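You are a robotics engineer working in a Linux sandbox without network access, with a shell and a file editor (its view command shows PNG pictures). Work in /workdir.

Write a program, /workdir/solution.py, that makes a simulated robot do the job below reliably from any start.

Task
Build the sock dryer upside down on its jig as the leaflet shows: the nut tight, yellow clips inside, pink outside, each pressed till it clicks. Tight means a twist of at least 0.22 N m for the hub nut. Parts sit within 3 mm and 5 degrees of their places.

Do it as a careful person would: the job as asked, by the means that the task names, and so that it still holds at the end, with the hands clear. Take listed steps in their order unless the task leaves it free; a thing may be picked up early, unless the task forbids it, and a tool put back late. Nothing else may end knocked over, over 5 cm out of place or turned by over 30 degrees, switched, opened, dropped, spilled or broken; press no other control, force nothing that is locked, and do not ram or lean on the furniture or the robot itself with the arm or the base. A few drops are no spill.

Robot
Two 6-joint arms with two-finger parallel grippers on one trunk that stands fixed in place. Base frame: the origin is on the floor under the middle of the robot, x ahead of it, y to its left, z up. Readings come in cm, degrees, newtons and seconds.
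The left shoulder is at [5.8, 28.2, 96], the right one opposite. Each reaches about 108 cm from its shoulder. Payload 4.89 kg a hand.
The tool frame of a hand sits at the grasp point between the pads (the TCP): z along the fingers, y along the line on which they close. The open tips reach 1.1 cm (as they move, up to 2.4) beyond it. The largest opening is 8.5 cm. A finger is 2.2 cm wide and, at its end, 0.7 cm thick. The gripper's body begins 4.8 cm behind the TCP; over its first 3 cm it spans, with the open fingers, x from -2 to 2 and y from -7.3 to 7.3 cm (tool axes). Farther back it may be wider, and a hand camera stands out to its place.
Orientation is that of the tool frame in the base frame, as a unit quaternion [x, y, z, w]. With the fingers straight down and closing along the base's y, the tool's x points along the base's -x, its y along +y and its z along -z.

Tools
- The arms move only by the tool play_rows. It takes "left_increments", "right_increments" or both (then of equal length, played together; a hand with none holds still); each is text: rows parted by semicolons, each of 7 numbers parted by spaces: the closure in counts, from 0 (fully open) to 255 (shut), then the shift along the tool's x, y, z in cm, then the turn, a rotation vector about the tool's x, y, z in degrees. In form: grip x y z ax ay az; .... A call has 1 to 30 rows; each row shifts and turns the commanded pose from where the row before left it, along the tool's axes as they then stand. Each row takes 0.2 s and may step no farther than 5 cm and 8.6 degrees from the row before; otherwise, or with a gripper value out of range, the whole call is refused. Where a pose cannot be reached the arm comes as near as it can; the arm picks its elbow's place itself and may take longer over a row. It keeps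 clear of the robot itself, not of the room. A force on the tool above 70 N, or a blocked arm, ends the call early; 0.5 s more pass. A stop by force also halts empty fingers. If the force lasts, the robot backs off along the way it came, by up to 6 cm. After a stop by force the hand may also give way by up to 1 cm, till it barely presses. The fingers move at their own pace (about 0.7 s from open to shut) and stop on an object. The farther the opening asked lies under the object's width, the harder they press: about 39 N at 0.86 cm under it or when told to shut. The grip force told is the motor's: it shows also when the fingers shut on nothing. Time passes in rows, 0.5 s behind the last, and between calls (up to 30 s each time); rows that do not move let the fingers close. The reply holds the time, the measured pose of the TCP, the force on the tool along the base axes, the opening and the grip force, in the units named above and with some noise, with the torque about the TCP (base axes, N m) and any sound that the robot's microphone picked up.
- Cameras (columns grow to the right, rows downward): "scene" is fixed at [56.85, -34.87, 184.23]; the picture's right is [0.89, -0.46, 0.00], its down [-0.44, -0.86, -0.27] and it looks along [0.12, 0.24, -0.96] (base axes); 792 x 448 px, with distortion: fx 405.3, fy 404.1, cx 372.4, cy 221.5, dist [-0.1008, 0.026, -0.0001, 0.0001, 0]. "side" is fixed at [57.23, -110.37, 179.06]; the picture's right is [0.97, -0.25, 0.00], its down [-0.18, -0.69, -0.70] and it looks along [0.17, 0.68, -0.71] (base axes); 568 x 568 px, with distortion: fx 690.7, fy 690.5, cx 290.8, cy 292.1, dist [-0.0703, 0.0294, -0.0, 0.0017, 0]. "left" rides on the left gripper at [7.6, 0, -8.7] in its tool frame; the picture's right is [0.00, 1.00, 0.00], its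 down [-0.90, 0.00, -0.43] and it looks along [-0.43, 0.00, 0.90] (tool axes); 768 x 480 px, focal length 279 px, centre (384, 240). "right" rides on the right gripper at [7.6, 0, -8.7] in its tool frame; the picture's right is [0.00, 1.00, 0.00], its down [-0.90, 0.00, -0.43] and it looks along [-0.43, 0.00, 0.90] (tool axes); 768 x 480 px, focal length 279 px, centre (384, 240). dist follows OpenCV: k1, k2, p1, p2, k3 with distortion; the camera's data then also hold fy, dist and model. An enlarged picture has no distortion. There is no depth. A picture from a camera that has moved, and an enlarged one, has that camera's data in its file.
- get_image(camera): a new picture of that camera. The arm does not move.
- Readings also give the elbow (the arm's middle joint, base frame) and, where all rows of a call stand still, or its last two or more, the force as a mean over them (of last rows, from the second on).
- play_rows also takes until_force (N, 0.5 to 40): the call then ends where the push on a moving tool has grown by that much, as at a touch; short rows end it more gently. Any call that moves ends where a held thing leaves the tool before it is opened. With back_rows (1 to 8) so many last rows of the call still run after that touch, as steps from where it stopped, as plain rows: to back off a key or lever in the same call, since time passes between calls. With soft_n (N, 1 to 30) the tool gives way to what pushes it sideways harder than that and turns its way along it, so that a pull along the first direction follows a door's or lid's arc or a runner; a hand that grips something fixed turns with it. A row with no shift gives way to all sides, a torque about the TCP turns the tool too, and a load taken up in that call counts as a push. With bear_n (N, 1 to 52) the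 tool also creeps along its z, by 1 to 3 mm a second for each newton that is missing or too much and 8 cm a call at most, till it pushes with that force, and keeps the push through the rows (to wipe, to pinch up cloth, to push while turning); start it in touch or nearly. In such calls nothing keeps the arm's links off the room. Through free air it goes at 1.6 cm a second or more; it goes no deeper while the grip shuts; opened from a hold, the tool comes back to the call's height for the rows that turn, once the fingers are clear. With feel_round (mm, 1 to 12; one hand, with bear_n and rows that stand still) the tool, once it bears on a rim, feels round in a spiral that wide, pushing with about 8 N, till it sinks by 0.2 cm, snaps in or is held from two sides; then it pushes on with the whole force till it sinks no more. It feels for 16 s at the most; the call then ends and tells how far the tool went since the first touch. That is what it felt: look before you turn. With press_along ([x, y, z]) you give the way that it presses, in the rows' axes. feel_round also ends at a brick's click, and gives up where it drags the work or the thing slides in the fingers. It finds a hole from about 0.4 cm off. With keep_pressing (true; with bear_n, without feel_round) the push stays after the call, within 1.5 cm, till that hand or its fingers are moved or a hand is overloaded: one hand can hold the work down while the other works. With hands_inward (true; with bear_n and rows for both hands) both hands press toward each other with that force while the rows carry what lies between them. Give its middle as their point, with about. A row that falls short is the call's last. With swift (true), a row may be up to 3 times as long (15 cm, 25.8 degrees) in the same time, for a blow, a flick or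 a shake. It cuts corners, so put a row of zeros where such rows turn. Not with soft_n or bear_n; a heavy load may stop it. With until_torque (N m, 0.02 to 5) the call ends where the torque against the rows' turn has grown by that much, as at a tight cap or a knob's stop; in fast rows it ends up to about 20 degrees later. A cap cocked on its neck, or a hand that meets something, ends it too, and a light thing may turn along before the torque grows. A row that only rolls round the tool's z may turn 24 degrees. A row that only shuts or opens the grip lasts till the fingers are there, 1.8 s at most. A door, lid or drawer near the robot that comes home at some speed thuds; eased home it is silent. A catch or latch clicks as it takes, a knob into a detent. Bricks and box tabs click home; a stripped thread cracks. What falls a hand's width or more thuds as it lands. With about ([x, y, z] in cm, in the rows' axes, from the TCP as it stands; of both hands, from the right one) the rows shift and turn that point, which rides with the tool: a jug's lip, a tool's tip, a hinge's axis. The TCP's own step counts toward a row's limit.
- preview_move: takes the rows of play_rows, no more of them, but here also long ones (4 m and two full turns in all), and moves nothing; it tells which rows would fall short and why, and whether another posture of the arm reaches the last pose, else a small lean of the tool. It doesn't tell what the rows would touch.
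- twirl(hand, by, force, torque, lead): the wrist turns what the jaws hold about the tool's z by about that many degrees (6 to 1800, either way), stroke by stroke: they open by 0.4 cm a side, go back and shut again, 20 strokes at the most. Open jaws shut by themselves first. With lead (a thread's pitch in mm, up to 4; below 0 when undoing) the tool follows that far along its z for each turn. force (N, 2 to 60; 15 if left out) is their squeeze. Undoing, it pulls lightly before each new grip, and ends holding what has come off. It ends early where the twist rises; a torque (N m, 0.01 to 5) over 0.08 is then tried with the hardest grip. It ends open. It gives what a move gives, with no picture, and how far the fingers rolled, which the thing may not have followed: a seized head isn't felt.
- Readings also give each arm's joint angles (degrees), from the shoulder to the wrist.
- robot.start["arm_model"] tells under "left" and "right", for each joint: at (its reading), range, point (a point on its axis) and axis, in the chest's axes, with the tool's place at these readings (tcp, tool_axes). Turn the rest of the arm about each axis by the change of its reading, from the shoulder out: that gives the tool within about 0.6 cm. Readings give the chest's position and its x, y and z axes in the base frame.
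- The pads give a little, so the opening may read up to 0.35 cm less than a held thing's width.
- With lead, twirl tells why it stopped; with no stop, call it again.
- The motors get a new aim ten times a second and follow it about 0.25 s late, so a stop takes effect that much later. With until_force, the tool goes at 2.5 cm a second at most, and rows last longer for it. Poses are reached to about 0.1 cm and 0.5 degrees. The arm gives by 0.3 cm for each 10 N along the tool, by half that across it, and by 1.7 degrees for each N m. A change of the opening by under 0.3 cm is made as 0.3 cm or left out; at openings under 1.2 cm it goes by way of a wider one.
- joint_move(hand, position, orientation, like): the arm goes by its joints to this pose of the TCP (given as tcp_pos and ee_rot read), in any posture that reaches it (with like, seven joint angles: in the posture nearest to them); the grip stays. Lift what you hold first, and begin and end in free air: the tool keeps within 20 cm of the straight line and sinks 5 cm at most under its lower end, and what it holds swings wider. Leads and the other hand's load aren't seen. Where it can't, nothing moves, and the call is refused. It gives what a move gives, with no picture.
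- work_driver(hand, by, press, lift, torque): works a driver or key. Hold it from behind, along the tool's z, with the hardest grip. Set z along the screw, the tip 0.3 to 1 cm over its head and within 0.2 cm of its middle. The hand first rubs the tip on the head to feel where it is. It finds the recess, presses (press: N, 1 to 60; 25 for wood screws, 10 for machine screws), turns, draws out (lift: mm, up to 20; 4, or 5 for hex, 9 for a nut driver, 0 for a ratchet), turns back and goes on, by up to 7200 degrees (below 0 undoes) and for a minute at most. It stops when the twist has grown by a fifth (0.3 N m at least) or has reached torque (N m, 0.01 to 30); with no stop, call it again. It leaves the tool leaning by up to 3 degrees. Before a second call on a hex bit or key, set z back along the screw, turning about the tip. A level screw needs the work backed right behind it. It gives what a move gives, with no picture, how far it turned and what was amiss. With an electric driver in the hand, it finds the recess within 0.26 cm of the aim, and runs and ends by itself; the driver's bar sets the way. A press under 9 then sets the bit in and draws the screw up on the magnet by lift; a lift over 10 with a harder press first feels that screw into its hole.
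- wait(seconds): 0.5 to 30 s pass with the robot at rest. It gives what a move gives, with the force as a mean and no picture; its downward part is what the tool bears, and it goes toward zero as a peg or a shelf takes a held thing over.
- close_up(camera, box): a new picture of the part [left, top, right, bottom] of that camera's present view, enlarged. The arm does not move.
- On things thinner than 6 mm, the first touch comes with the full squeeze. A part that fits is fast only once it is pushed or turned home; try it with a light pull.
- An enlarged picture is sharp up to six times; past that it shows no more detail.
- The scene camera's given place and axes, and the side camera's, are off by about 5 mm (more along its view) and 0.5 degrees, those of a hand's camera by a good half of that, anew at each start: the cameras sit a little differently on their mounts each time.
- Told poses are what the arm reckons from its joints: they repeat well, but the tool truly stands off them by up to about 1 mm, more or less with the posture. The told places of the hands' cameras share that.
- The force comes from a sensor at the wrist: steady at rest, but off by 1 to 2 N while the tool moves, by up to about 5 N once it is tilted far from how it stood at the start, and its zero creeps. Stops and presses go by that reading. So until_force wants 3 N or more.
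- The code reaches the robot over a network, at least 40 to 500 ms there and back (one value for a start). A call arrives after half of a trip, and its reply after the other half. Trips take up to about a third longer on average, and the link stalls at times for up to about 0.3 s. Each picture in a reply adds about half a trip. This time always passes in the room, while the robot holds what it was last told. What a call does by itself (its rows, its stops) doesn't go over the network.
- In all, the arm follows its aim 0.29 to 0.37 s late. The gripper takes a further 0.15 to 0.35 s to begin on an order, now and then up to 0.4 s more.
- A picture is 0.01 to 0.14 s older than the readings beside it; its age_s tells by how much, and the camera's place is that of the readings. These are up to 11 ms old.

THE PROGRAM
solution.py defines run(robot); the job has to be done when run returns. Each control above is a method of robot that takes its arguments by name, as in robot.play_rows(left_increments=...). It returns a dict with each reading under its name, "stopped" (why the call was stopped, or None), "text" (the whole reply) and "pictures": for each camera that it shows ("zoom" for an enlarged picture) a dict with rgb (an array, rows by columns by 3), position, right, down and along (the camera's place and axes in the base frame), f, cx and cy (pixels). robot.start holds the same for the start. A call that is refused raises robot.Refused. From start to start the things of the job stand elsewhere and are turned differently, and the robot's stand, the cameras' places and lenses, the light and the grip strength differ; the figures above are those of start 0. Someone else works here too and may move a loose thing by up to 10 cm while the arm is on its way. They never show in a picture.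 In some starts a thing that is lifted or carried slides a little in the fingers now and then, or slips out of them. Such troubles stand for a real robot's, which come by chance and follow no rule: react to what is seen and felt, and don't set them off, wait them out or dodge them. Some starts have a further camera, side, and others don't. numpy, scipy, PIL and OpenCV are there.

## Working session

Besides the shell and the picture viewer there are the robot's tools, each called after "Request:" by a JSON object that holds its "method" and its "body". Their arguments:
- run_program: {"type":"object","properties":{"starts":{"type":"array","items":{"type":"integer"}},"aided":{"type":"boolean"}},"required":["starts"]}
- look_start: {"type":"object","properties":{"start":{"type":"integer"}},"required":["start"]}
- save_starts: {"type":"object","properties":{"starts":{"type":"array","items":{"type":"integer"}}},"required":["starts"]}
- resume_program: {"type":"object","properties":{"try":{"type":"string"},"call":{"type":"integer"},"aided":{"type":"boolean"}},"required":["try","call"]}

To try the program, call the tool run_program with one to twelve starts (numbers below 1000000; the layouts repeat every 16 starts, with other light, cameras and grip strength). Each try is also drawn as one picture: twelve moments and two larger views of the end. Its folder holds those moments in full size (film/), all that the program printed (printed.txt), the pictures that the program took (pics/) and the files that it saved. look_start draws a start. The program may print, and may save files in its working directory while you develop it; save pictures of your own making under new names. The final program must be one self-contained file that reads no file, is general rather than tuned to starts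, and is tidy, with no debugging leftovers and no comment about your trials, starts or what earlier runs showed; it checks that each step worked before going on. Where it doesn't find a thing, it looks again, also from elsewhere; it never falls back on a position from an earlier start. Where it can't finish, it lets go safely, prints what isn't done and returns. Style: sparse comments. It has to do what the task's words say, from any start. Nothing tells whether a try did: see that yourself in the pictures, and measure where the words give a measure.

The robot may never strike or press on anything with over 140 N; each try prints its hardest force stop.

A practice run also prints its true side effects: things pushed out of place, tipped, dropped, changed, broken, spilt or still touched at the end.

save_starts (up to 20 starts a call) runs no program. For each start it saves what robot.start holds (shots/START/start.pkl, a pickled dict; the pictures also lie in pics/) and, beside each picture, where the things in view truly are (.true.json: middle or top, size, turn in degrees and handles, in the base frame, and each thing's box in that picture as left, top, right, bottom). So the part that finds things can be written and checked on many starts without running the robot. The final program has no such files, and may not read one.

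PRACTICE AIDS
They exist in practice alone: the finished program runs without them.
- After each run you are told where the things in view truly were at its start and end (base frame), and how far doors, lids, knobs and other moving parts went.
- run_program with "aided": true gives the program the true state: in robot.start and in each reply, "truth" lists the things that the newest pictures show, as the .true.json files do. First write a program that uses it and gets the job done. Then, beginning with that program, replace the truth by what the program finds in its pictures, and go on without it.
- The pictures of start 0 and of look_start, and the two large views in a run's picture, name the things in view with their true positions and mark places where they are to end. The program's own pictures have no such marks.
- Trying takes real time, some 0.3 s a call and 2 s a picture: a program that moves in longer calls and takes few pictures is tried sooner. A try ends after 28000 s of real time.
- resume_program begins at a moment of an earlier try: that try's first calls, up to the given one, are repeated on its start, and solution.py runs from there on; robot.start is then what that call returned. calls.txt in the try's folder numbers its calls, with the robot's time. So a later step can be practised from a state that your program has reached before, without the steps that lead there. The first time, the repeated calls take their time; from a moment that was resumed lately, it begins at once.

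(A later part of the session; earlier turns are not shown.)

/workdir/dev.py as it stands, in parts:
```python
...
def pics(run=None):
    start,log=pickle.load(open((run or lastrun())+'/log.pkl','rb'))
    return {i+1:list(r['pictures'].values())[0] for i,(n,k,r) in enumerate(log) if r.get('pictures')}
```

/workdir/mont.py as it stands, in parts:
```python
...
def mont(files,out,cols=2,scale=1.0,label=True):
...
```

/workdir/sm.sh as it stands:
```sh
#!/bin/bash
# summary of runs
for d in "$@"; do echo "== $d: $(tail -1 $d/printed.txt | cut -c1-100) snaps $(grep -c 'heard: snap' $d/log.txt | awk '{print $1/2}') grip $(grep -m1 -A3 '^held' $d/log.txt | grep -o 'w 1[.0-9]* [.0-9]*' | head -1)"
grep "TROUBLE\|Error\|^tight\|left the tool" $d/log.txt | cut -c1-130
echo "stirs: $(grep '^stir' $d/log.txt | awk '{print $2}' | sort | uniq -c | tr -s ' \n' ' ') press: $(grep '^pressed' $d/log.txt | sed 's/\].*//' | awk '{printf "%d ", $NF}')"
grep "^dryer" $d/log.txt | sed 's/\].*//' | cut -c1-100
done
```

```bash
cd /workdir; ./sm.sh runs/026_start{0,3,5,6}
```

```text
== runs/026_start0: The dryer is built. snaps 12 grip w 1.41 39.0
tight 0.46
   #347 play_ l t 804.0 [80.62, 14.81, 88.83] F [-0.4, -1.0, 0.4] M [0.17, -0.03, 0.01] w 0.0 31.7  ['stopped in row 13 (left hand
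TROUBLE the left hand was stopped on its way
stirs:  15 0.07 9 0.13 3 0.2 2 0.3  press: 16 13 17 24 26 17 26 16 21 21 11 22 
dryer [ 0.013  0.038 -0.786  2.798  2.112  0.967  1.196  1.11   1.796
dryer [-0.029  0.039 -0.81   0.335  2.14   0.889  1.156  1.098  1.826
dryer [-0.048  0.041 -0.805  0.293  0.492  0.908  1.179  1.12   1.825
dryer [-0.049  0.037 -0.803  0.242  0.454  0.88   1.179  1.111  0.45 
dryer [-0.049  0.041 -0.815  0.176  0.472  0.902  0.543  1.105  0.45 
dryer [-0.064 -0.051  0.636 -0.596  0.513  1.043  0.821 -0.88  -0.016
dryer [-0.02  -0.08   0.316 -0.334  0.465  0.079  0.786 -0.852  0.005
dryer [-0.073 -0.052 -0.005 -0.804  0.468  0.072 -0.246 -0.852 -0.01 
dryer [-0.057 -0.034  0.51  -0.472  0.518  0.146 -0.117 -0.278 -0.014
dryer [-0.087 -0.028  0.453 -0.432 -0.072  0.146 -0.111 -0.244  0.037
== runs/026_start3: The dryer is built. snaps 12 grip w 1.41 40.8
TROUBLE the hub nut isn't where it was
tight 0.53
stirs:  13 0.07 2 0.13  press: 25 16 17 26 20 28 25 16 27 25 25 16 
dryer [-0.004  0.058 -1.138  0.431  1.77   1.362 -0.189  0.254  1.159
dryer [-0.074  0.012  0.039  0.322  1.629  1.181 -0.267  0.053  1.07 
dryer [-0.082  0.058 -1.146  0.447  1.572  1.582 -0.11   0.235  1.191
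dryer [-0.094 -0.014  0.241  0.373  1.437  1.467 -0.158 -0.058  1.098
dryer [-0.078  0.05  -1.029  0.42   0.464  1.808 -0.069  0.03   1.169
dryer [-0.063  0.073 -1.327  0.493  0.533  1.027  0.     0.079  1.213
dryer [-0.066 -0.047  0.435  0.424  0.468  0.688 -0.085 -0.018  1.176
dryer [-0.093  0.034 -0.955  0.444  0.52   0.448 -0.012  0.045  1.196
dryer [-0.057  0.032 -0.634  0.379  0.463  0.385 -0.093 -0.051  1.137
dryer [-0.082  0.027 -0.788 -0.107  0.272  0.455 -0.392 -0.273  1.622
dryer [-0.085  0.02  -0.077 -0.112  0.279  0.439 -0.218 -0.312  1.651
dryer [-0.012  0.042 -0.953 -0.064  0.303  0.45  -0.248 -0.329  1.42 
dryer [-0.037 -0.051  0.557 -0.129  0.294  0.427 -0.266 -0.339  1.438
dryer [-0.05   0.012 -0.708 -0.055  0.351  0.483 -0.189 -0.224  0.384
dryer [ 0.009  0.002 -0.113 -0.195  0.268  0.379 -0.396 -0.372  0.208
== runs/026_start5: The dryer is built. snaps 12 grip w 1.4 49.8
tight 0.48
   #438 play_ r t 910.5 [84.77, -31.39, 91.87] F [1.1, 1.1, 0.1] M [-0.15, 0.15, 0.0] w 0.0 40.3  ['heard: thud', 'stopped in row 
TROUBLE the right hand was stopped on its way
stirs:  10 0.07 3 0.13  press: 25 16 19 25 24 14 22 25 26 16 25 30 
dryer [ 0.023  0.042 -0.651  2.023  2.364  2.305  2.798  3.015  2.238
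dryer [ 0.012  0.051 -0.806  2.116  2.4    2.358  2.873  1.165  2.346
dryer [ 0.001  0.052 -0.775  2.083  2.413  2.331  0.726  1.187  2.407
dryer [-0.005  0.054 -0.862  2.136  0.821  2.4    0.778  1.211  2.43 
dryer [ 0.013  0.052 -0.831  2.146  0.806  2.381  0.755  1.218  0.27 
dryer [ 0.016  0.056 -0.884  2.161  0.862  1.169  0.822  1.239  0.289
dryer [ 0.02   0.047 -0.801  0.366  0.86   1.1    0.781  1.217  0.27 
dryer [ 0.009  0.051 -0.871  0.41   0.891  1.122  0.721  0.47   0.257
dryer [-0.07  -0.053  0.717  0.255  0.478  1.092  1.233 -0.31  -0.32 
dryer [ 0.001 -0.061  0.116  0.206  0.597  0.445  1.339 -0.26  -0.248
dryer [-0.011 -0.055  0.054  0.237  0.556  0.413 -0.323 -0.269 -0.231
== runs/026_start6: Not done: a yellow clip stands in its socket, but no click was heard; a pink clip stands in its sock snaps 10 grip w 1.39 42.4
   #51 play_ r t 87.4 [70.64, -19.97, 80.83] F [-0.3, 0.2, 0.7] M [0.03, -0.07, -0.02] w 0.0 34.8  ['stopped in row 6 (right hand)
TROUBLE the right hand was stopped on its way
   #201 play_ l t 340.7 [88.41, 7.14, 82.65] F [-0.4, -0.5, 0.4] M [0.1, -0.03, 0.02] w 0.0 33.4  ['stopped in row 13 (left hand):
TROUBLE the left hand was stopped on its way
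TROUBLE no free place for the arm
tight 0.45
stirs:  12 0.07 3 0.13 1 0.2 1 0.3  press: 23 22 52 54 54 19 16 19 22 14 25 57 57 52 12 17 
dryer [-0.012  0.056 -1.014 -0.648  1.744 -1.025  0.204  0.185  0.275
dryer [-0.037 -0.025  0.315 -0.558  1.589 -0.812  0.172  0.202  0.354
dryer [-0.037 -0.026 -0.126 -0.61   0.169 -0.888  0.138  0.144  0.327
dryer [-0.011 -0.052  0.445 -0.393  1.213 -1.126  0.401 -2.507 -0.7  
dryer [ 0.032 -0.052  0.651 -0.407  1.188 -1.122  0.348 -0.532 -0.725
dryer [ 0.039 -0.052  0.518 -0.415 -0.271 -1.153  0.345 -0.489 -0.713
dryer [ 0.073 -0.015  0.318 -0.394 -0.051 -1.176 -0.132 -0.586 -0.739
dryer [ 0.016 -0.06   0.713 -0.45  -0.249 -0.14  -0.188 -0.567 -0.764
```

View /workdir/runs/026_start6/film.png

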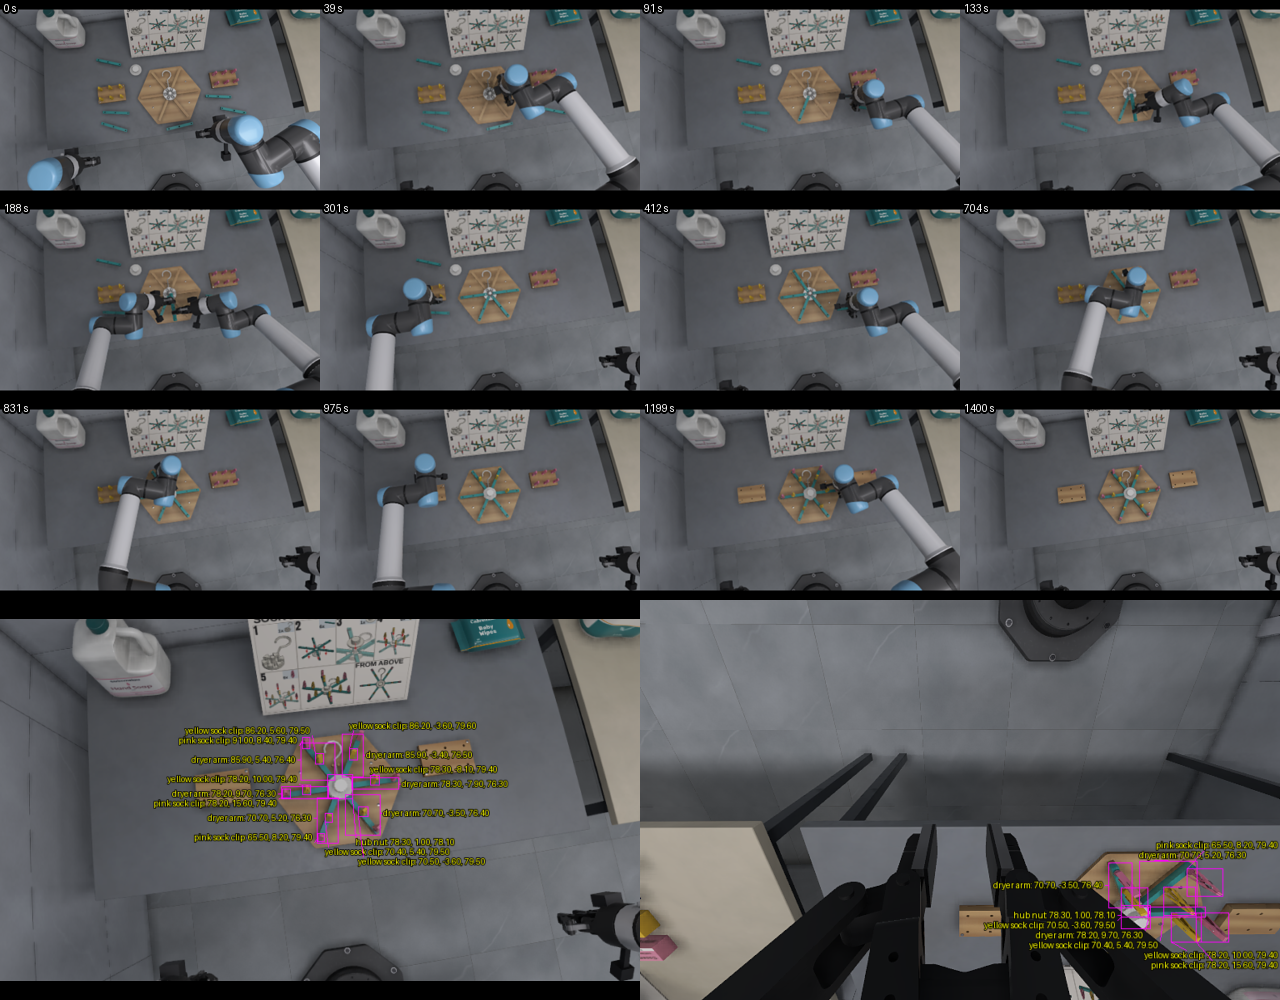

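```bash
cd /workdir; grep -n -v "^   #" runs/026_start6/log.txt | sed -n '1,125p' | cut -c1-190 | grep -v "^[0-9]*:off\|checkpoint\|listed"
```

```text
12:calib [-0.133  0.219  0.164  0.367  0.145 -0.225 -0.12   0.566  0.454] 0.962 1.0 0.996 0.77
22:calib [-0.13   0.107  0.073 -0.063  0.227  0.124 -0.008  0.637  0.539] 0.957 1.0 0.994 0.742
23:fixtures [78.232  0.938 74.005] (array([102.395,  -1.99 ]), -1.0814753527374605) [(array([82.893, 32.611]), 89.73015897159499), (array([ 82.841, -30.696]), 89.9454109693144)]
34:locate arm [(array([60.856, -8.061]), 95, [0.81, 1.0, 1.0, 0.53]), (array([59.632,  4.881]), -85, [0.81, 1.0, 0.0, 0.1])]
35:plan arm 4.397 right (array([10.014,  0.   ,  2.713]), array([-0.985,  0.   ,  0.174]), array([-0.174,  0.   , -0.985]), array([76.35 ,  2.154, 75.605]), 150)
38:measure arm [ 0.006  0.05   0.004 -0.005 -0.    -0.025] 0.911 158 T:est-true [ 0.05  0.06 -0.01] yaw 0.4 tilt 0.0/0
42:measure arm [-0.007 -0.005  0.009 -0.003  0.     0.01 ] 0.955 156 T:est-true [0.04 0.05 0.  ] yaw 0.4 tilt 0.0/0
46:held arm [-0.003  0.037  0.023  0.136 -0.305 -0.219] 0.918 122 T:est-true [0.08 0.08 0.03] yaw 0.2 tilt 0.4/0
50:held arm [ 0.014 -0.035 -0.056  0.032  0.537  0.074] 0.934 243 T:est-true [0.02 0.1  0.01] yaw 0.2 tilt 0.6/0
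51:jig [-0.026  0.062  0.011 -0.046  0.014  0.011] [1.0, 0.69, 0.67, 0.66]
58:stir 0.07 [-0.066  0.025  0.009]
62:measure arm [ 0.043  0.072 -0.002 -0.004 -0.007  0.139] 0.93 158 T:est-true [0.03 0.03 0.01] yaw 0.3 tilt 0.1/0
63:seated [-0.002 -0.1   -0.001] [0.    0.009 0.139]
67:locate arm [(array([ 62.446, -38.155]), 71, [0.8, 0.0, 0.6, 0.5]), (array([ 66.543, -26.323]), -109, [0.81, 1.0, 1.0, 0.72])]
68:plan arm 3.381 right (array([4.   , 0.   , 2.559]), array([-1.,  0.,  0.]), array([ 0.,  0., -1.]), array([78.348, -1.292, 75.605]), -90)
71:measure arm [-0.029 -0.058 -0.001  0.016 -0.006 -0.035] 0.995 186 T:est-true [ 0.09 -0.02 -0.01] yaw -0.2 tilt 0.0/0
75:measure arm [ 0.004 -0.009  0.023  0.002 -0.001  0.003] 1.0 138 T:est-true [ 0.09 -0.03  0.02] yaw -0.1 tilt 0.0/0
79:held arm [ 0.121  0.036 -0.005 -0.196  0.414  0.396] 1.0 112 T:est-true [ 0.11 -0.03 -0.01] yaw 0.2 tilt 0.4/0
81:TROUBLE the right hand was stopped on its way
89:spots arm [ 70.217 -22.519  74.   ] [array([ 66.121, -29.488,  75.5  ])]
96:inspect arm [ 66.121 -29.488  75.5  ] (array([[ -0.281,  -0.96 ,   0.005,  67.868],
97:       [ -0.96 ,   0.281,  -0.004, -23.408],
98:       [  0.003,  -0.006,  -1.   ,  75.275]]), 0.9026798307475318, 709, 'T:est-true [ 0.04 -0.05 -0.11] yaw -0.3 tilt 179.6/0')
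101:plan arm 7.595 right (array([ 4.314, -0.186, -1.498]), array([-0.985, -0.018, -0.173]), array([-0.174,  0.103,  0.979]), array([63.731,  0.437, 81.499]), 'meeting')
104:measure arm [ 0.042 -0.046 -0.018  0.006  0.022 -0.054] 1.0 193 T:est-true [ 0.08 -0.09 -0.12] yaw -0.4 tilt 179.6/0
108:measure arm [-0.033 -0.013 -0.014  0.003  0.014 -0.036] 0.866 157 T:est-true [ 0.05 -0.11 -0.14] yaw -0.4 tilt 179.7/0
112:held arm [ 0.111  0.061 -0.029 -0.836  0.175 -0.359] 0.922 128 T:est-true [ 0.03 -0.11 -0.15] yaw 0.2 tilt 179.4/0
115:held arm [-0.005  0.005 -0.022 -0.316  0.622 -0.007] 0.815 130 T:est-true [ 0.2   0.12 -0.16] yaw 0.4 tilt 135.3/45
116:slid 0.826 132 [-0.01   0.007  0.025] [-0.351  0.442 -0.009] T:est-true [ 0.19  0.09 -0.11] yaw 0.3 tilt 135.4/45
126:held arm [-0.001 -0.056 -0.024  0.193 -0.096 -0.176] 0.83 112 T:est-true [ 0.05  0.05 -0.1 ] yaw -0.2 tilt 134.6/45
127:slid 0.832 113 [-0.095 -0.058 -0.087] [ 0.031  0.355 -0.182] T:est-true [-0.05  0.02 -0.13] yaw -0.5 tilt 134.8/45
133:plan arm 2.765 left (array([ 4.   , -1.859,  0.6  ]), array([ 1., -0., -0.]), array([ 0.,  1., -0.]), array([76.731,  1.362, 80.581]), 'meeting')
136:measure arm [-0.067 -0.077  0.015 -0.001 -0.     0.256] 0.87 193 T:est-true [-0.22 -0.04  0.02] yaw 0.3 tilt 90.0/90
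140:measure arm [-0.011  0.014  0.016  0.001 -0.    -0.013] 0.868 190 T:est-true [-0.24 -0.03  0.04] yaw 0.3 tilt 90.0/90
144:held arm [ 0.013 -0.053 -0.004  0.309  0.595  0.215] 0.79 81 T:est-true [-0.2  -0.06  0.09] yaw 0.5 tilt 90.2/90
145:slid 0.808 78 [ 0.134 -0.05  -0.055] [0.33  1.218 0.251] T:est-true [-0.2  -0.18  0.07] yaw 0.5 tilt 90.3/90
148:held arm [ 0.028 -0.002 -0.071 -0.047 -0.258 -0.003] 0.807 83 T:est-true [ 0.04 -0.25  0.1 ] yaw -0.2 tilt 44.9/135
149:slid 0.795 83 [ 0.063 -0.001 -0.097] [-0.058 -0.227 -0.   ] T:est-true [ 0.08 -0.27  0.08] yaw -0.2 tilt 44.9/135
159:held arm [-0.11   0.044  0.006  0.04  -0.168  0.19 ] 1.0 51 T:est-true [ 0.13 -0.1   0.11] yaw 0.3 tilt 45.0/135
167:locate arm [(array([ 64.265, -26.483]), 90, [0.8, 0.5, 1.0, 1.0]), (array([ 64.267, -13.49 ]), -90, [0.8, 0.5, 0.0, 0.03])]
168:plan arm 2.985 right (array([4.   , 0.   , 2.559]), array([-1.,  0.,  0.]), array([ 0.,  0., -1.]), array([78.348, -1.292, 75.605]), -90)
171:measure arm [-0.046  0.192  0.001 -0.017  0.001 -0.06 ] 0.909 186 T:est-true [0.02 0.21 0.01] yaw -0.0 tilt 0.0/180
175:measure arm [-0.    -0.019  0.01  -0.004  0.     0.06 ] 0.905 126 T:est-true [0.02 0.19 0.02] yaw 0.0 tilt 0.0/180
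179:held arm [-0.044  0.032  0.142 -0.093  1.036  0.395] 0.991 111 T:est-true [0.04 0.17 0.09] yaw 0.4 tilt 1.2/180
183:held arm [-0.017  0.001  0.026 -0.32   0.534 -0.114] 0.935 170 T:est-true [0.08 0.01 0.12] yaw 0.0 tilt 0.5/179
184:jig [ 0.045  0.036  0.023 -0.01   0.045 -0.252] [0.91, 0.39, 0.73, 0.67]
191:stir 0.07 [-0.069 -0.103  0.08 ]
195:measure arm [-0.046 -0.044  0.012  0.008 -0.    -0.339] 0.887 186 T:est-true [ 0.12 -0.1   0.04] yaw 0.5 tilt 0.0/180
196:seated [ 0.044 -0.007  0.013] [ 0.     0.008 -0.339]
200:locate arm [(array([ 72.161, -32.06 ]), 80, [0.79, 1.0, 1.0, 0.62]), (array([ 74.472, -19.264]), -100, [0.79, 1.0, 0.15, 0.0])]
201:plan arm 4.174 right (array([4.   , 0.   , 2.559]), array([ 1., -0.,  0.]), array([ 0.,  0., -1.]), array([76.354, -0.146, 75.605]), -150)
204:measure arm [-0.031 -0.108 -0.018  0.028 -0.005 -0.045] 1.0 171 T:est-true [-0.02 -0.07 -0.03] yaw -0.3 tilt 0.0/0
208:measure arm [ 0.009 -0.01   0.027 -0.004  0.001 -0.002] 0.994 168 T:est-true [-0.01 -0.08  0.  ] yaw -0.3 tilt 0.0/0
212:held arm [0.07  0.043 0.059 0.032 0.519 0.001] 0.99 97 T:est-true [ 0.05 -0.05  0.05] yaw -0.3 tilt 0.5/0
216:held arm [ 0.005 -0.001 -0.019  0.079 -0.062 -0.015] 0.918 220 T:est-true [0.1  0.12 0.03] yaw 0.2 tilt 0.4/1
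217:jig [ 0.023  0.057 -0.029 -0.017 -0.018  0.041] [0.95, 0.22, 0.55, 0.2]
226:measure arm [ 0.036  0.002 -0.014 -0.011  0.021 -0.065] 0.927 165 T:est-true [ 0.19  0.05 -0.04] yaw 0.1 tilt 0.0/0
227:seated [-0.032  0.024 -0.016] [-0.    -0.024 -0.065]
232:locate arm [(array([61.986, 27.112]), 66, [0.77, 1.0, 1.0, 0.53]), (array([67.307, 38.975]), -114, [0.77, 1.0, 0.0, 0.05])]
233:plan arm 2.69 left (array([4.   , 0.   , 2.559]), array([-1.,  0.,  0.]), array([ 0.,  0., -1.]), array([78.231,  3.238, 75.605]), 90)
236:measure arm [-0.025  0.052 -0.004 -0.012  0.006 -0.007] 0.977 174 T:est-true [-0.08 -0.   -0.01] yaw -0.2 tilt 0.0/0
240:measure arm [ 0.044  0.001  0.015 -0.003  0.002 -0.029] 1.0 134 T:est-true [-0.03 -0.    0.  ] yaw -0.2 tilt 0.0/0
244:held arm [ 0.037 -0.055  0.032  0.203  0.09  -0.14 ] 1.0 106 T:est-true [-0.07 -0.03  0.03] yaw -0.4 tilt 0.3/0
248:held arm [-0.001 -0.001  0.001  0.005  0.091  0.077] 0.957 162 T:est-true [-0.07 -0.06 -0.02] yaw -0.0 tilt 0.3/0
249:jig [-0.008 -0.009  0.001 -0.013 -0.042 -0.087] [1.0, 0.43, 0.8, 0.4]
256:stir 0.07 [0.078 0.057 0.041]
260:measure arm [-0.062  0.015  0.001 -0.008  0.     0.166] 0.977 174 T:est-true [-0.03 -0.05  0.  ] yaw 0.1 tilt 0.1/0
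261:seated [0.015 0.044 0.002] [0.    0.008 0.166]
265:locate arm [(array([71.01 , 24.795]), 80, [0.77, 1.0, 1.0, 0.53]), (array([73.233, 37.609]), -100, [0.77, 1.0, 0.0, 0.05])]
266:plan arm 3.774 left (array([6.   , 0.   , 2.559]), array([-1.,  0.,  0.]), array([ 0.,  0., -1.]), array([80.223,  2.089, 75.605]), 30)
269:measure arm [ 0.017  0.007  0.001 -0.008  0.001  0.006] 0.96 175 T:est-true [-0.06 -0.09 -0.01] yaw 0.2 tilt 0.0/0
273:measure arm [ 0.007  0.033  0.011 -0.004  0.001 -0.03 ] 1.0 129 T:est-true [-0.05 -0.06 -0.  ] yaw 0.1 tilt 0.0/0
277:held arm [-0.002 -0.044  0.015  0.134  0.364  0.138] 1.0 113 T:est-true [-0.   -0.06 -0.03] yaw 0.3 tilt 0.5/0
281:held arm [ 0.006  0.004 -0.009 -0.126  0.008  0.016] 0.848 197 T:est-true [-0.04 -0.   -0.02] yaw -0.1 tilt 0.2/1
282:slid 0.848 197 [ 0.006  0.003 -0.01 ] [-0.231  0.008  0.015] T:est-true [-0.04 -0.   -0.02] yaw -0.1 tilt 0.2/1
283:jig [-0.    -0.003  0.007  0.006 -0.015  0.183] [1.0, 0.47, 0.76, 0.46]
292:measure arm [-0.107 -0.011 -0.007 -0.008  0.014  0.147] 0.988 173 T:est-true [-0.07 -0.05  0.01] yaw 0.4 tilt 0.0/0
293:seated [-0.098  0.028 -0.005] [0.    0.016 0.147]
297:locate arm [(array([99.211, 26.311]), 69, [0.96, 1.0, 1.0, 0.75]), (array([103.847,  38.462]), -111, [0.96, 1.0, 0.0, 0.15])]
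298:plan arm 8.65 left (array([3.686, 0.186, 2.898]), array([-0.985, -0.018, -0.173]), array([ 0.174, -0.103, -0.979]), array([80.224, -0.211, 75.606]), -30)
301:measure arm [ 0.009  0.055  0.006 -0.01   0.001 -0.01 ] 0.85 226 T:est-true [ 0.04  0.04 -0.  ] yaw 0.1 tilt 0.0/0
305:measure arm [-0.012 -0.01   0.015 -0.003 -0.003 -0.023] 0.896 182 T:est-true [0.03 0.03 0.01] yaw 0.1 tilt 0.0/0
309:held arm [ 0.039  0.004 -0.031 -1.12  -0.05   0.583] 0.755 151 T:est-true [ 0.    0.01 -0.01] yaw -0.3 tilt 1.1/0
310:slid 0.755 151 [ 0.045  0.004 -0.038] [-1.177 -0.105  0.587] T:est-true [ 0.01  0.02 -0.02] yaw -0.3 tilt 1.2/0
312:TROUBLE the left hand was stopped on its way
320:spots arm [91.113  6.902 74.   ] [array([93.353, 11.928, 75.5  ])]
327:inspect arm [93.353 11.928 75.5  ] (array([[ 0.974, -0.213, -0.074, 86.969],
328:       [-0.221, -0.968, -0.121, 13.445],
329:       [-0.046,  0.134, -0.99 , 76.013]]), 0.9548660084626234, 709, 'T:est-true [-0.05 -0.08 -0.08] yaw 0.2 tilt 171.9/171')
332:plan arm 6.432 left (array([ 9.081,  0.   , -1.39 ]), array([-0.94 , -0.   ,  0.342]), array([ 0.342, -0.   ,  0.94 ]), array([63.731,  1.427, 81.499]), 'meeting')
335:measure arm [ 0.039  0.008  0.025  0.002  0.002 -0.014] 0.995 184 T:est-true [-0.01 -0.07 -0.06] yaw 0.2 tilt 171.9/171
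339:measure arm [ 0.038 -0.02   0.033  0.002  0.008  0.011] 1.0 187 T:est-true [ 0.03 -0.09 -0.02] yaw 0.2 tilt 171.8/171
343:held arm [-0.074 -0.04  -0.011  0.075  0.466 -0.491] 0.979 142 T:est-true [-0.03 -0.07 -0.  ] yaw -0.4 tilt 171.7/172
346:held arm [ 0.02  -0.008 -0.027  0.048 -0.301  0.028] 0.764 144 T:est-true [ 0.05 -0.1   0.07] yaw -0.5 tilt 135.0/135
347:slid 0.764 144 [ 0.019 -0.009 -0.028] [ 0.06  -0.309  0.024] T:est-true [ 0.05 -0.1   0.07] yaw -0.5 tilt 135.0/135
357:held arm [ 0.031  0.042  0.04   0.232  0.579 -0.063] 0.828 99 T:est-true [ 0.11 -0.01 -0.09] yaw 0.4 tilt 135.2/135
358:slid 0.828 99 [0.028 0.043 0.057] [ 0.335  0.535 -0.068] T:est-true [ 0.11 -0.02 -0.08] yaw 0.4 tilt 135.3/135
```

```bash
cd /workdir; grep -n -v "^   #" runs/026_start6/log.txt | sed -n '126,175p' | cut -c1-190 | grep -v "^[0-9]*:off\|checkpoint\|listed"; sed -n '80,100p;163,167p' runs/026_start6/log.txt | cut -c1-100; ls runs/026_start6/pics | head -60 | tr '\n' ' '; cat dev.py mont.py
```

```text
364:plan arm 1.488 right (array([4.   , 1.859, 0.6  ]), array([-1.,  0.,  0.]), array([ 0., -1., -0.]), array([76.731,  0.514, 80.581]), 'meeting')
367:measure arm [ 0.002  0.141  0.018  0.003  0.    -0.175] 0.985 203 T:est-true [ 0.04 -0.03  0.02] yaw -0.1 tilt 90.0/90
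371:measure arm [-0.009 -0.046  0.019  0.005 -0.     0.014] 0.993 147 T:est-true [ 0.03 -0.07  0.04] yaw -0.1 tilt 90.0/90
375:held arm [0.061 0.038 0.054 0.058 0.002 0.277] 1.0 100 T:est-true [ 0.08 -0.03  0.08] yaw 0.2 tilt 90.1/90
379:held arm [-0.004  0.002 -0.135 -0.057  3.867  0.072] 0.864 110 T:est-true [-0.01 -0.04  0.06] yaw -0.0 tilt 44.8/45
380:slid 0.865 111 [ 0.007  0.003 -0.178] [0.078 3.862 0.083] T:est-true [-0.02 -0.01  0.03] yaw -0.0 tilt 45.0/45
391:held arm [ 0.357 -0.041  0.01   0.165  0.294  0.055] 0.822 45 T:est-true [ 0.18 -0.13 -0.05] yaw -0.1 tilt 45.2/45
392:slid 0.826 46 [ 0.419 -0.046 -0.078] [-0.078 -0.507  0.083] T:est-true [ 0.24 -0.16 -0.08] yaw 0.4 tilt 45.4/45
393:TROUBLE no free place for the arm
402:spots arm [70.47   0.872 74.   ] [array([68.639,  1.21 , 75.5  ])]
409:inspect arm [68.639  1.21  75.5  ] (array([[-0.975, -0.172, -0.142, 76.349],
410:       [ 0.156, -0.981,  0.116, -0.087],
411:       [-0.16 ,  0.09 ,  0.983, 77.114]]), 0.7879746835443038, 632, 'T:est-true [ 0.01 -0.09  0.07] yaw -0.1 tilt 10.6/10')
414:plan arm 4.495 left (array([6.   , 0.   , 2.559]), array([-1.,  0.,  0.]), array([ 0.,  0., -1.]), array([80.224, -0.211, 75.606]), -30)
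418:measure arm [ 0.023  0.026 -0.005 -0.002 -0.014  0.022] 0.947 151 T:est-true [ 0.04 -0.07  0.06] yaw -0.1 tilt 10.6/10
422:measure arm [-0.006 -0.018  0.002  0.    -0.001 -0.043] 0.99 105 T:est-true [ 0.03 -0.08  0.06] yaw -0.1 tilt 10.6/10
426:held arm [ 0.007 -0.039 -0.061 -0.152  0.567 -0.01 ] 0.896 115 T:est-true [-0.04 -0.05  0.04] yaw -0.1 tilt 11.1/11
430:held arm [ 0.007  0.004  0.019 -0.079 -0.449  0.011] 0.774 195 T:est-true [-0.05 -0.02 -0.03] yaw 0.1 tilt 0.9/1
431:slid 0.809 194 [0.004 0.003 0.016] [-0.15  -0.295  0.01 ] T:est-true [-0.05 -0.02 -0.03] yaw 0.1 tilt 0.8/1
432:jig [ 0.07  -0.019 -0.001 -0.015  0.033 -0.252] [0.84, 0.11, 0.83, 0.34]
439:stir 0.07 [ 0.03  -0.013 -0.021]
443:measure arm [-0.003 -0.075  0.002  0.002  0.003 -0.324] 0.948 174 T:est-true [ 0.   -0.09  0.  ] yaw 0.5 tilt 0.0/0
444:seated [ 0.035 -0.03   0.002] [ 0.     0.003 -0.324]
448:locate nut [(array([94.98 , 17.618]), 0, [0.61, 0.0, 0.0, 0.0])]
449:plan nut 3.573 left (array([-0.253,  0.146,  2.988]), array([-0.853,  0.492, -0.174]), array([ 0.15 , -0.087, -0.985]), array([71.222, 21.935, 74.003]), None)
452:measure nut [-0.035  0.026  0.037 -0.005 -0.01  -0.489] 0.852 88 T:est-true [-0.06 -0.06  0.04] yaw -51.3 tilt 0.0/0
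456:measure nut [-0.007  0.01   0.013 -0.003 -0.002  0.115] 0.757 70 T:est-true [-0.06 -0.05  0.06] yaw -51.1 tilt 0.0/0
460:held nut [-0.018 -0.049  0.001 -0.058  0.137  0.   ] 0.754 65 T:est-true [-0.02 -0.04  0.06] yaw -51.2 tilt 0.2/0
461:slid 0.754 65 [-0.015 -0.049 -0.007] [-0.047  0.286  0.022] T:est-true [-0.02 -0.04  0.05] yaw -51.2 tilt 0.3/0
469:locate nut [(array([71.087, 21.878]), 0, [1.0, 0.0, 0.0, 0.0])]
470:plan nut 2.561 left (array([0.   , 0.   , 2.832]), array([ 0.5  , -0.866,  0.   ]), array([ 0.,  0., -1.]), array([78.232,  0.939, 76.805]), 0)
473:measure nut [ 0.03   0.011  0.049  0.016  0.01  -0.057] 0.791 86 T:est-true [-0.08 -0.01  0.06] yaw -51.0 tilt 0.0/0
477:measure nut [ 0.012 -0.032  0.017  0.005  0.005 -0.008] 0.657 67 T:est-true [-0.07 -0.04  0.08] yaw -51.0 tilt 0.0/0
481:held nut [ 0.002 -0.048  0.014  0.092 -0.049 -0.   ] 0.823 62 T:est-true [-0.04 -0.07  0.08] yaw -51.0 tilt 0.3/0
482:slid 0.839 62 [ 0.004 -0.047  0.01 ] [ 0.018 -0.064 -0.03 ] T:est-true [-0.04 -0.07  0.08] yaw -51.0 tilt 0.3/0
485:held nut [-0.005  0.002  0.008 -0.032  0.214  0.   ] 0.726 62 T:est-true [-0.07 -0.11  0.07] yaw -51.1 tilt 0.2/0
486:slid 0.726 62 [-0.007  0.002  0.015] [-0.022  0.298  0.018] T:est-true [-0.06 -0.11  0.08] yaw -51.1 tilt 0.2/0
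497:nut [-0.05   0.01  -0.222 -0.047  0.095 -0.   ] 0.988 [-0.05   0.01   1.071] T:est-true [-0.02 -0.05  0.08] yaw 18.0 tilt 0.1/0
506:nut [ 0.026  0.05  -0.025 -0.044  0.07  -0.   ] 0.955 [0.026 0.05  0.645] T:est-true [-0.04 -0.01  0.05] yaw 17.0 tilt 0.1/0
515:nut [-0.01   0.019  0.018 -0.024  0.039 -0.   ] 0.955 [-0.01   0.019  0.263] T:est-true [-0.08 -0.04  0.07] yaw 15.0 tilt 0.0/0
532:tight 0.45
   #51 play_ r t 87.4 [70.64, -19.97, 80.83] F [-0.3, 0.2, 0.7] M [0.03, -0.07, -0.02] w 0.0 34.8  [
TROUBLE the right hand was stopped on its way
   #52 wait r t 88.5 [70.63, -19.96, 80.82] F [-0.1, 0.3, 1.0] M [-0.01, -0.02, -0.02] w 0.0 34.4 {'
   #53 wait r t 89.6 [70.63, -19.96, 80.82] F [-0.1, 0.0, 1.3] M [0.04, -0.03, -0.02] w 0.0 35.1 {'s
   #54 play_ r t 91.3 [70.63, -19.96, 80.82] F [-0.2, 0.1, 1.1] M [0.01, -0.05, -0.01] w 2.41 0.0  
   #55 play_ r t 92.7 [70.58, -19.97, 84.82] F [-0.4, 0.6, 0.5] M [-0.05, -0.06, 0.01] w 2.41 0.0  
checkpoint 55
   #56 play_ r t 97.2 [73.49, -21.52, 89.0] F [-0.4, 0.6, 0.4] M [-0.08, -0.05, -0.02] w 2.41 0.1  
   #57 get_image right
spots arm [ 70.217 -22.519  74.   ] [array([ 66.121, -29.488,  75.5  ])]
   #58 play_ r t 101.6 [66.75, -30.32, 90.52] F [-0.5, 0.3, 0.2] M [-0.02, -0.08, -0.01] w 2.41 0.0 
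   #59 close_up right
   #60 play_ r t 105.4 [65.08, -29.8, 90.48] F [0.3, 0.2, 0.8] M [0.01, 0.02, 0.02] w 2.41 0.0  
   #61 close_up right
   #62 play_ r t 109.3 [66.35, -28.44, 90.52] F [-0.3, 0.3, 0.1] M [-0.03, -0.06, 0.02] w 2.41 0.1  
   #63 close_up right
inspect arm [ 66.121 -29.488  75.5  ] (array([[ -0.281,  -0.96 ,   0.005,  67.868],
       [ -0.96 ,   0.281,  -0.004, -23.408],
       [  0.003,  -0.006,  -1.   ,  75.275]]), 0.9026798307475318, 709, 'T:est-true [ 0.04 -0.05 -0.
   #64 play_ r t 116.2 [39.92, -38.21, 103.89] F [0.3, 0.2, 0.3] M [-0.02, 0.02, 0.03] w 2.41 0.1  
   #65 get_image scene
   #111 play_ r t 203.8 [64.19, -16.97, 79.7] F [-0.3, 0.6, 0.0] M [-0.07, -0.05, -0.01] w 2.35 0.1 
checkpoint 111
   #112 play_ r t 208.3 [67.46, -18.76, 89.71] F [-0.3, 0.8, 0.8] M [-0.1, -0.05, 0.01] w 2.35 0.0  
   #113 close_up right
locate arm [(array([ 64.265, -26.483]), 90, [0.8, 0.5, 1.0, 1.0]), (array([ 64.267, -13.49 ]), -90, 
000_left.json 000_left.png 000_right.json 000_right.png 000_scene.json 000_scene.png 000_side.json 000_side.png 003_scene.json 003_scene.png 006_left.json 006_left.png 008_left.json 008_left.png 011_left.json 011_left.png 013_left.json 013_left.png 017_right.json 017_right.png 020_right.json 020_right.png 023_right.json 023_right.png 025_right.json 025_right.png 028_zoom.json 028_zoom.png 030_zoom.json 030_zoom.png 034_zoom.json 034_zoom.png 037_zoom.json 037_zoom.png 040_right.json 040_right.png 041_zoom.json 041_zoom.png 049_zoom.json 049_zoom.png 052_zoom.json 052_zoom.png 055_zoom.json 055_zoom.png 058_zoom.json 058_zoom.png 062_zoom.json 062_zoom.png 071_right.json 071_right.png 073_zoom.json 073_zoom.png 076_zoom.json 076_zoom.png 078_zoom.json 078_zoom.png 081_scene.json 081_scene.png 084_zoom.json 084_zoom.png import pickle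,sys,glob
import numpy as np,cv2
def load(*names):
    g={}
    for n in names: exec(compile(open(f'/workdir/src/{n}.py').read(),n,'exec'),g)
    return g
def draw(fit,k=None,x=None,zoom=1,crop=None):
    from types import SimpleNamespace
    ims={};o=0
    for (view,edges,place),(pts,found,normal) in zip(fit.items,fit.matches):
        if id(view) not in ims: ims[id(view)]=cv2.resize(np.ascontiguousarray(view.rgb[...,::-1].astype('u1')),None,fx=zoom,fy=zoom,interpolation=cv2.INTER_CUBIC)
        im=ims[id(view)];T=place(fit.x);uv=view.pixels(pts@T[:3,:3].T+T[:3,3])
        for i,p in enumerate(uv):
            c=(0,255,0) if fit.good[o+i] else (0,0,255)
            cv2.circle(im,tuple(np.round(((p+.5)*zoom-.5)*16).astype(int)),16,c,-1,cv2.LINE_AA,4)
        o+=len(uv)
    return list(ims.values())
np.set_printoptions(suppress=True,linewidth=160)
def shapefit(G,mk,model,names,x,spread,fixed=(),its=4,reach=(.15,.08)):
    Fit,find_edges,apply=G['Fit'],G['find_edges'],G['apply']
    x0=np.array(x,float);x=x0.copy();spread=np.array(spread,float);names=dict(names)
    for it in range(its):
        E0=model(**names);items=mk(E0);rc=reach[min(it,len(reach)-1)]
        rows=[find_edges(v,p(x),E0,rc) for v,_,p in items]
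        def err(x,E): return np.concatenate([np.sum((v.pixels(apply(p(x),E[r[0],:3]))-r[1])*r[2],1) for (v,_,p),r in zip(items,rows)])
        sc=np.concatenate([v.focal[0]/apply(p(x),E0[r[0],:3])[:,2] for (v,_,p),r in zip(items,rows)])
        for k in range(4):
            E=model(**names);e0=err(x,E)
            J=[(err(x+1e-3*u,E)-e0)/1e-3 for u in np.eye(len(x))]+[(err(x,model(**{**names,n:names[n]+1e-5}))-e0)/1e-5 for n in names]
            lim=np.maximum(.6,sc*rc*.6**(k+1))
            J=np.array(J).T;w=np.concatenate([r[3]>5 for r in rows])/(1+(e0/lim)**2)**2/np.maximum(lim,1)**2*4
            pr=np.r_[spread**-2,[1e10 if n in fixed else 1 for n in names]]
            d=-np.linalg.solve(J.T@(J*w[:,None])+np.diag(pr),J.T@(w*e0)+np.r_[(x-x0)/spread**2,np.zeros(len(names))]);x=x+d[:len(x)]
            for n,dd in zip(names,d[len(x):]):names[n]+=dd
    f=Fit(mk(model(**names)),x,spread,(.06,))
    return x,{k:round(float(v),3) for k,v in names.items()},f
def lastrun(): return sorted(glob.glob('/workdir/runs/*'))[-1]
def pics(run=None):
    start,log=pickle.load(open((run or lastrun())+'/log.pkl','rb'))
    return {i+1:list(r['pictures'].values())[0] for i,(n,k,r) in enumerate(log) if r.get('pictures')}
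import sys,cv2,numpy as np
def mont(files,out,cols=2,scale=1.0,label=True):
    ims=[cv2.imread(f) if isinstance(f,str) else f for f in files]
    ims=[cv2.resize(i,None,fx=scale,fy=scale,interpolation=cv2.INTER_AREA if scale<1 else cv2.INTER_CUBIC) for i in ims]
    h=max(i.shape[0] for i in ims); w=max(i.shape[1] for i in ims)
    rows=(len(ims)+cols-1)//cols
    M=np.zeros((rows*h,cols*w,3),np.uint8)
    for k,i in enumerate(ims):
        r,c=divmod(k,cols); M[r*h:r*h+i.shape[0],c*w:c*w+i.shape[1]]=i
        if label: cv2.putText(M,files[k][-32:] if isinstance(files[k],str) else str(k),(c*w+3,r*h+14),0,0.45,(0,255,255),1)
    cv2.imwrite(out,M)
if __name__=='__main__':
    mont(sys.argv[4:],sys.argv[1],int(sys.argv[2]),float(sys.argv[3]))
```

```bash
cd /workdir; sed -n '320,327p;402,409p' runs/026_start6/log.txt | grep close_up | cut -c1-60; python3 - <<'F'
from dev import *
from mont import mont
P=pics('runs/026_start6')
print([k for k in P if 200<k<300])
ks=[59,61,63]+[k for k in P if 205<k<216][-3:]
print(ks)
mont([np.ascontiguousarray(P[k]['rgb'][...,::-1]) for k in ks],'v/a.png',2,1,label=False)
F
```

```text
   #209 close_up left
   #211 close_up left
   #213 close_up left
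   #268 close_up left
   #270 close_up left
   #272 close_up left
[207, 209, 211, 213, 215, 217, 220, 223, 225, 234, 240, 243, 246, 249, 259, 266, 268, 270, 272, 274, 277, 280, 283, 285, 286, 293, 295, 297]
[59, 61, 63, 211, 213, 215]
```

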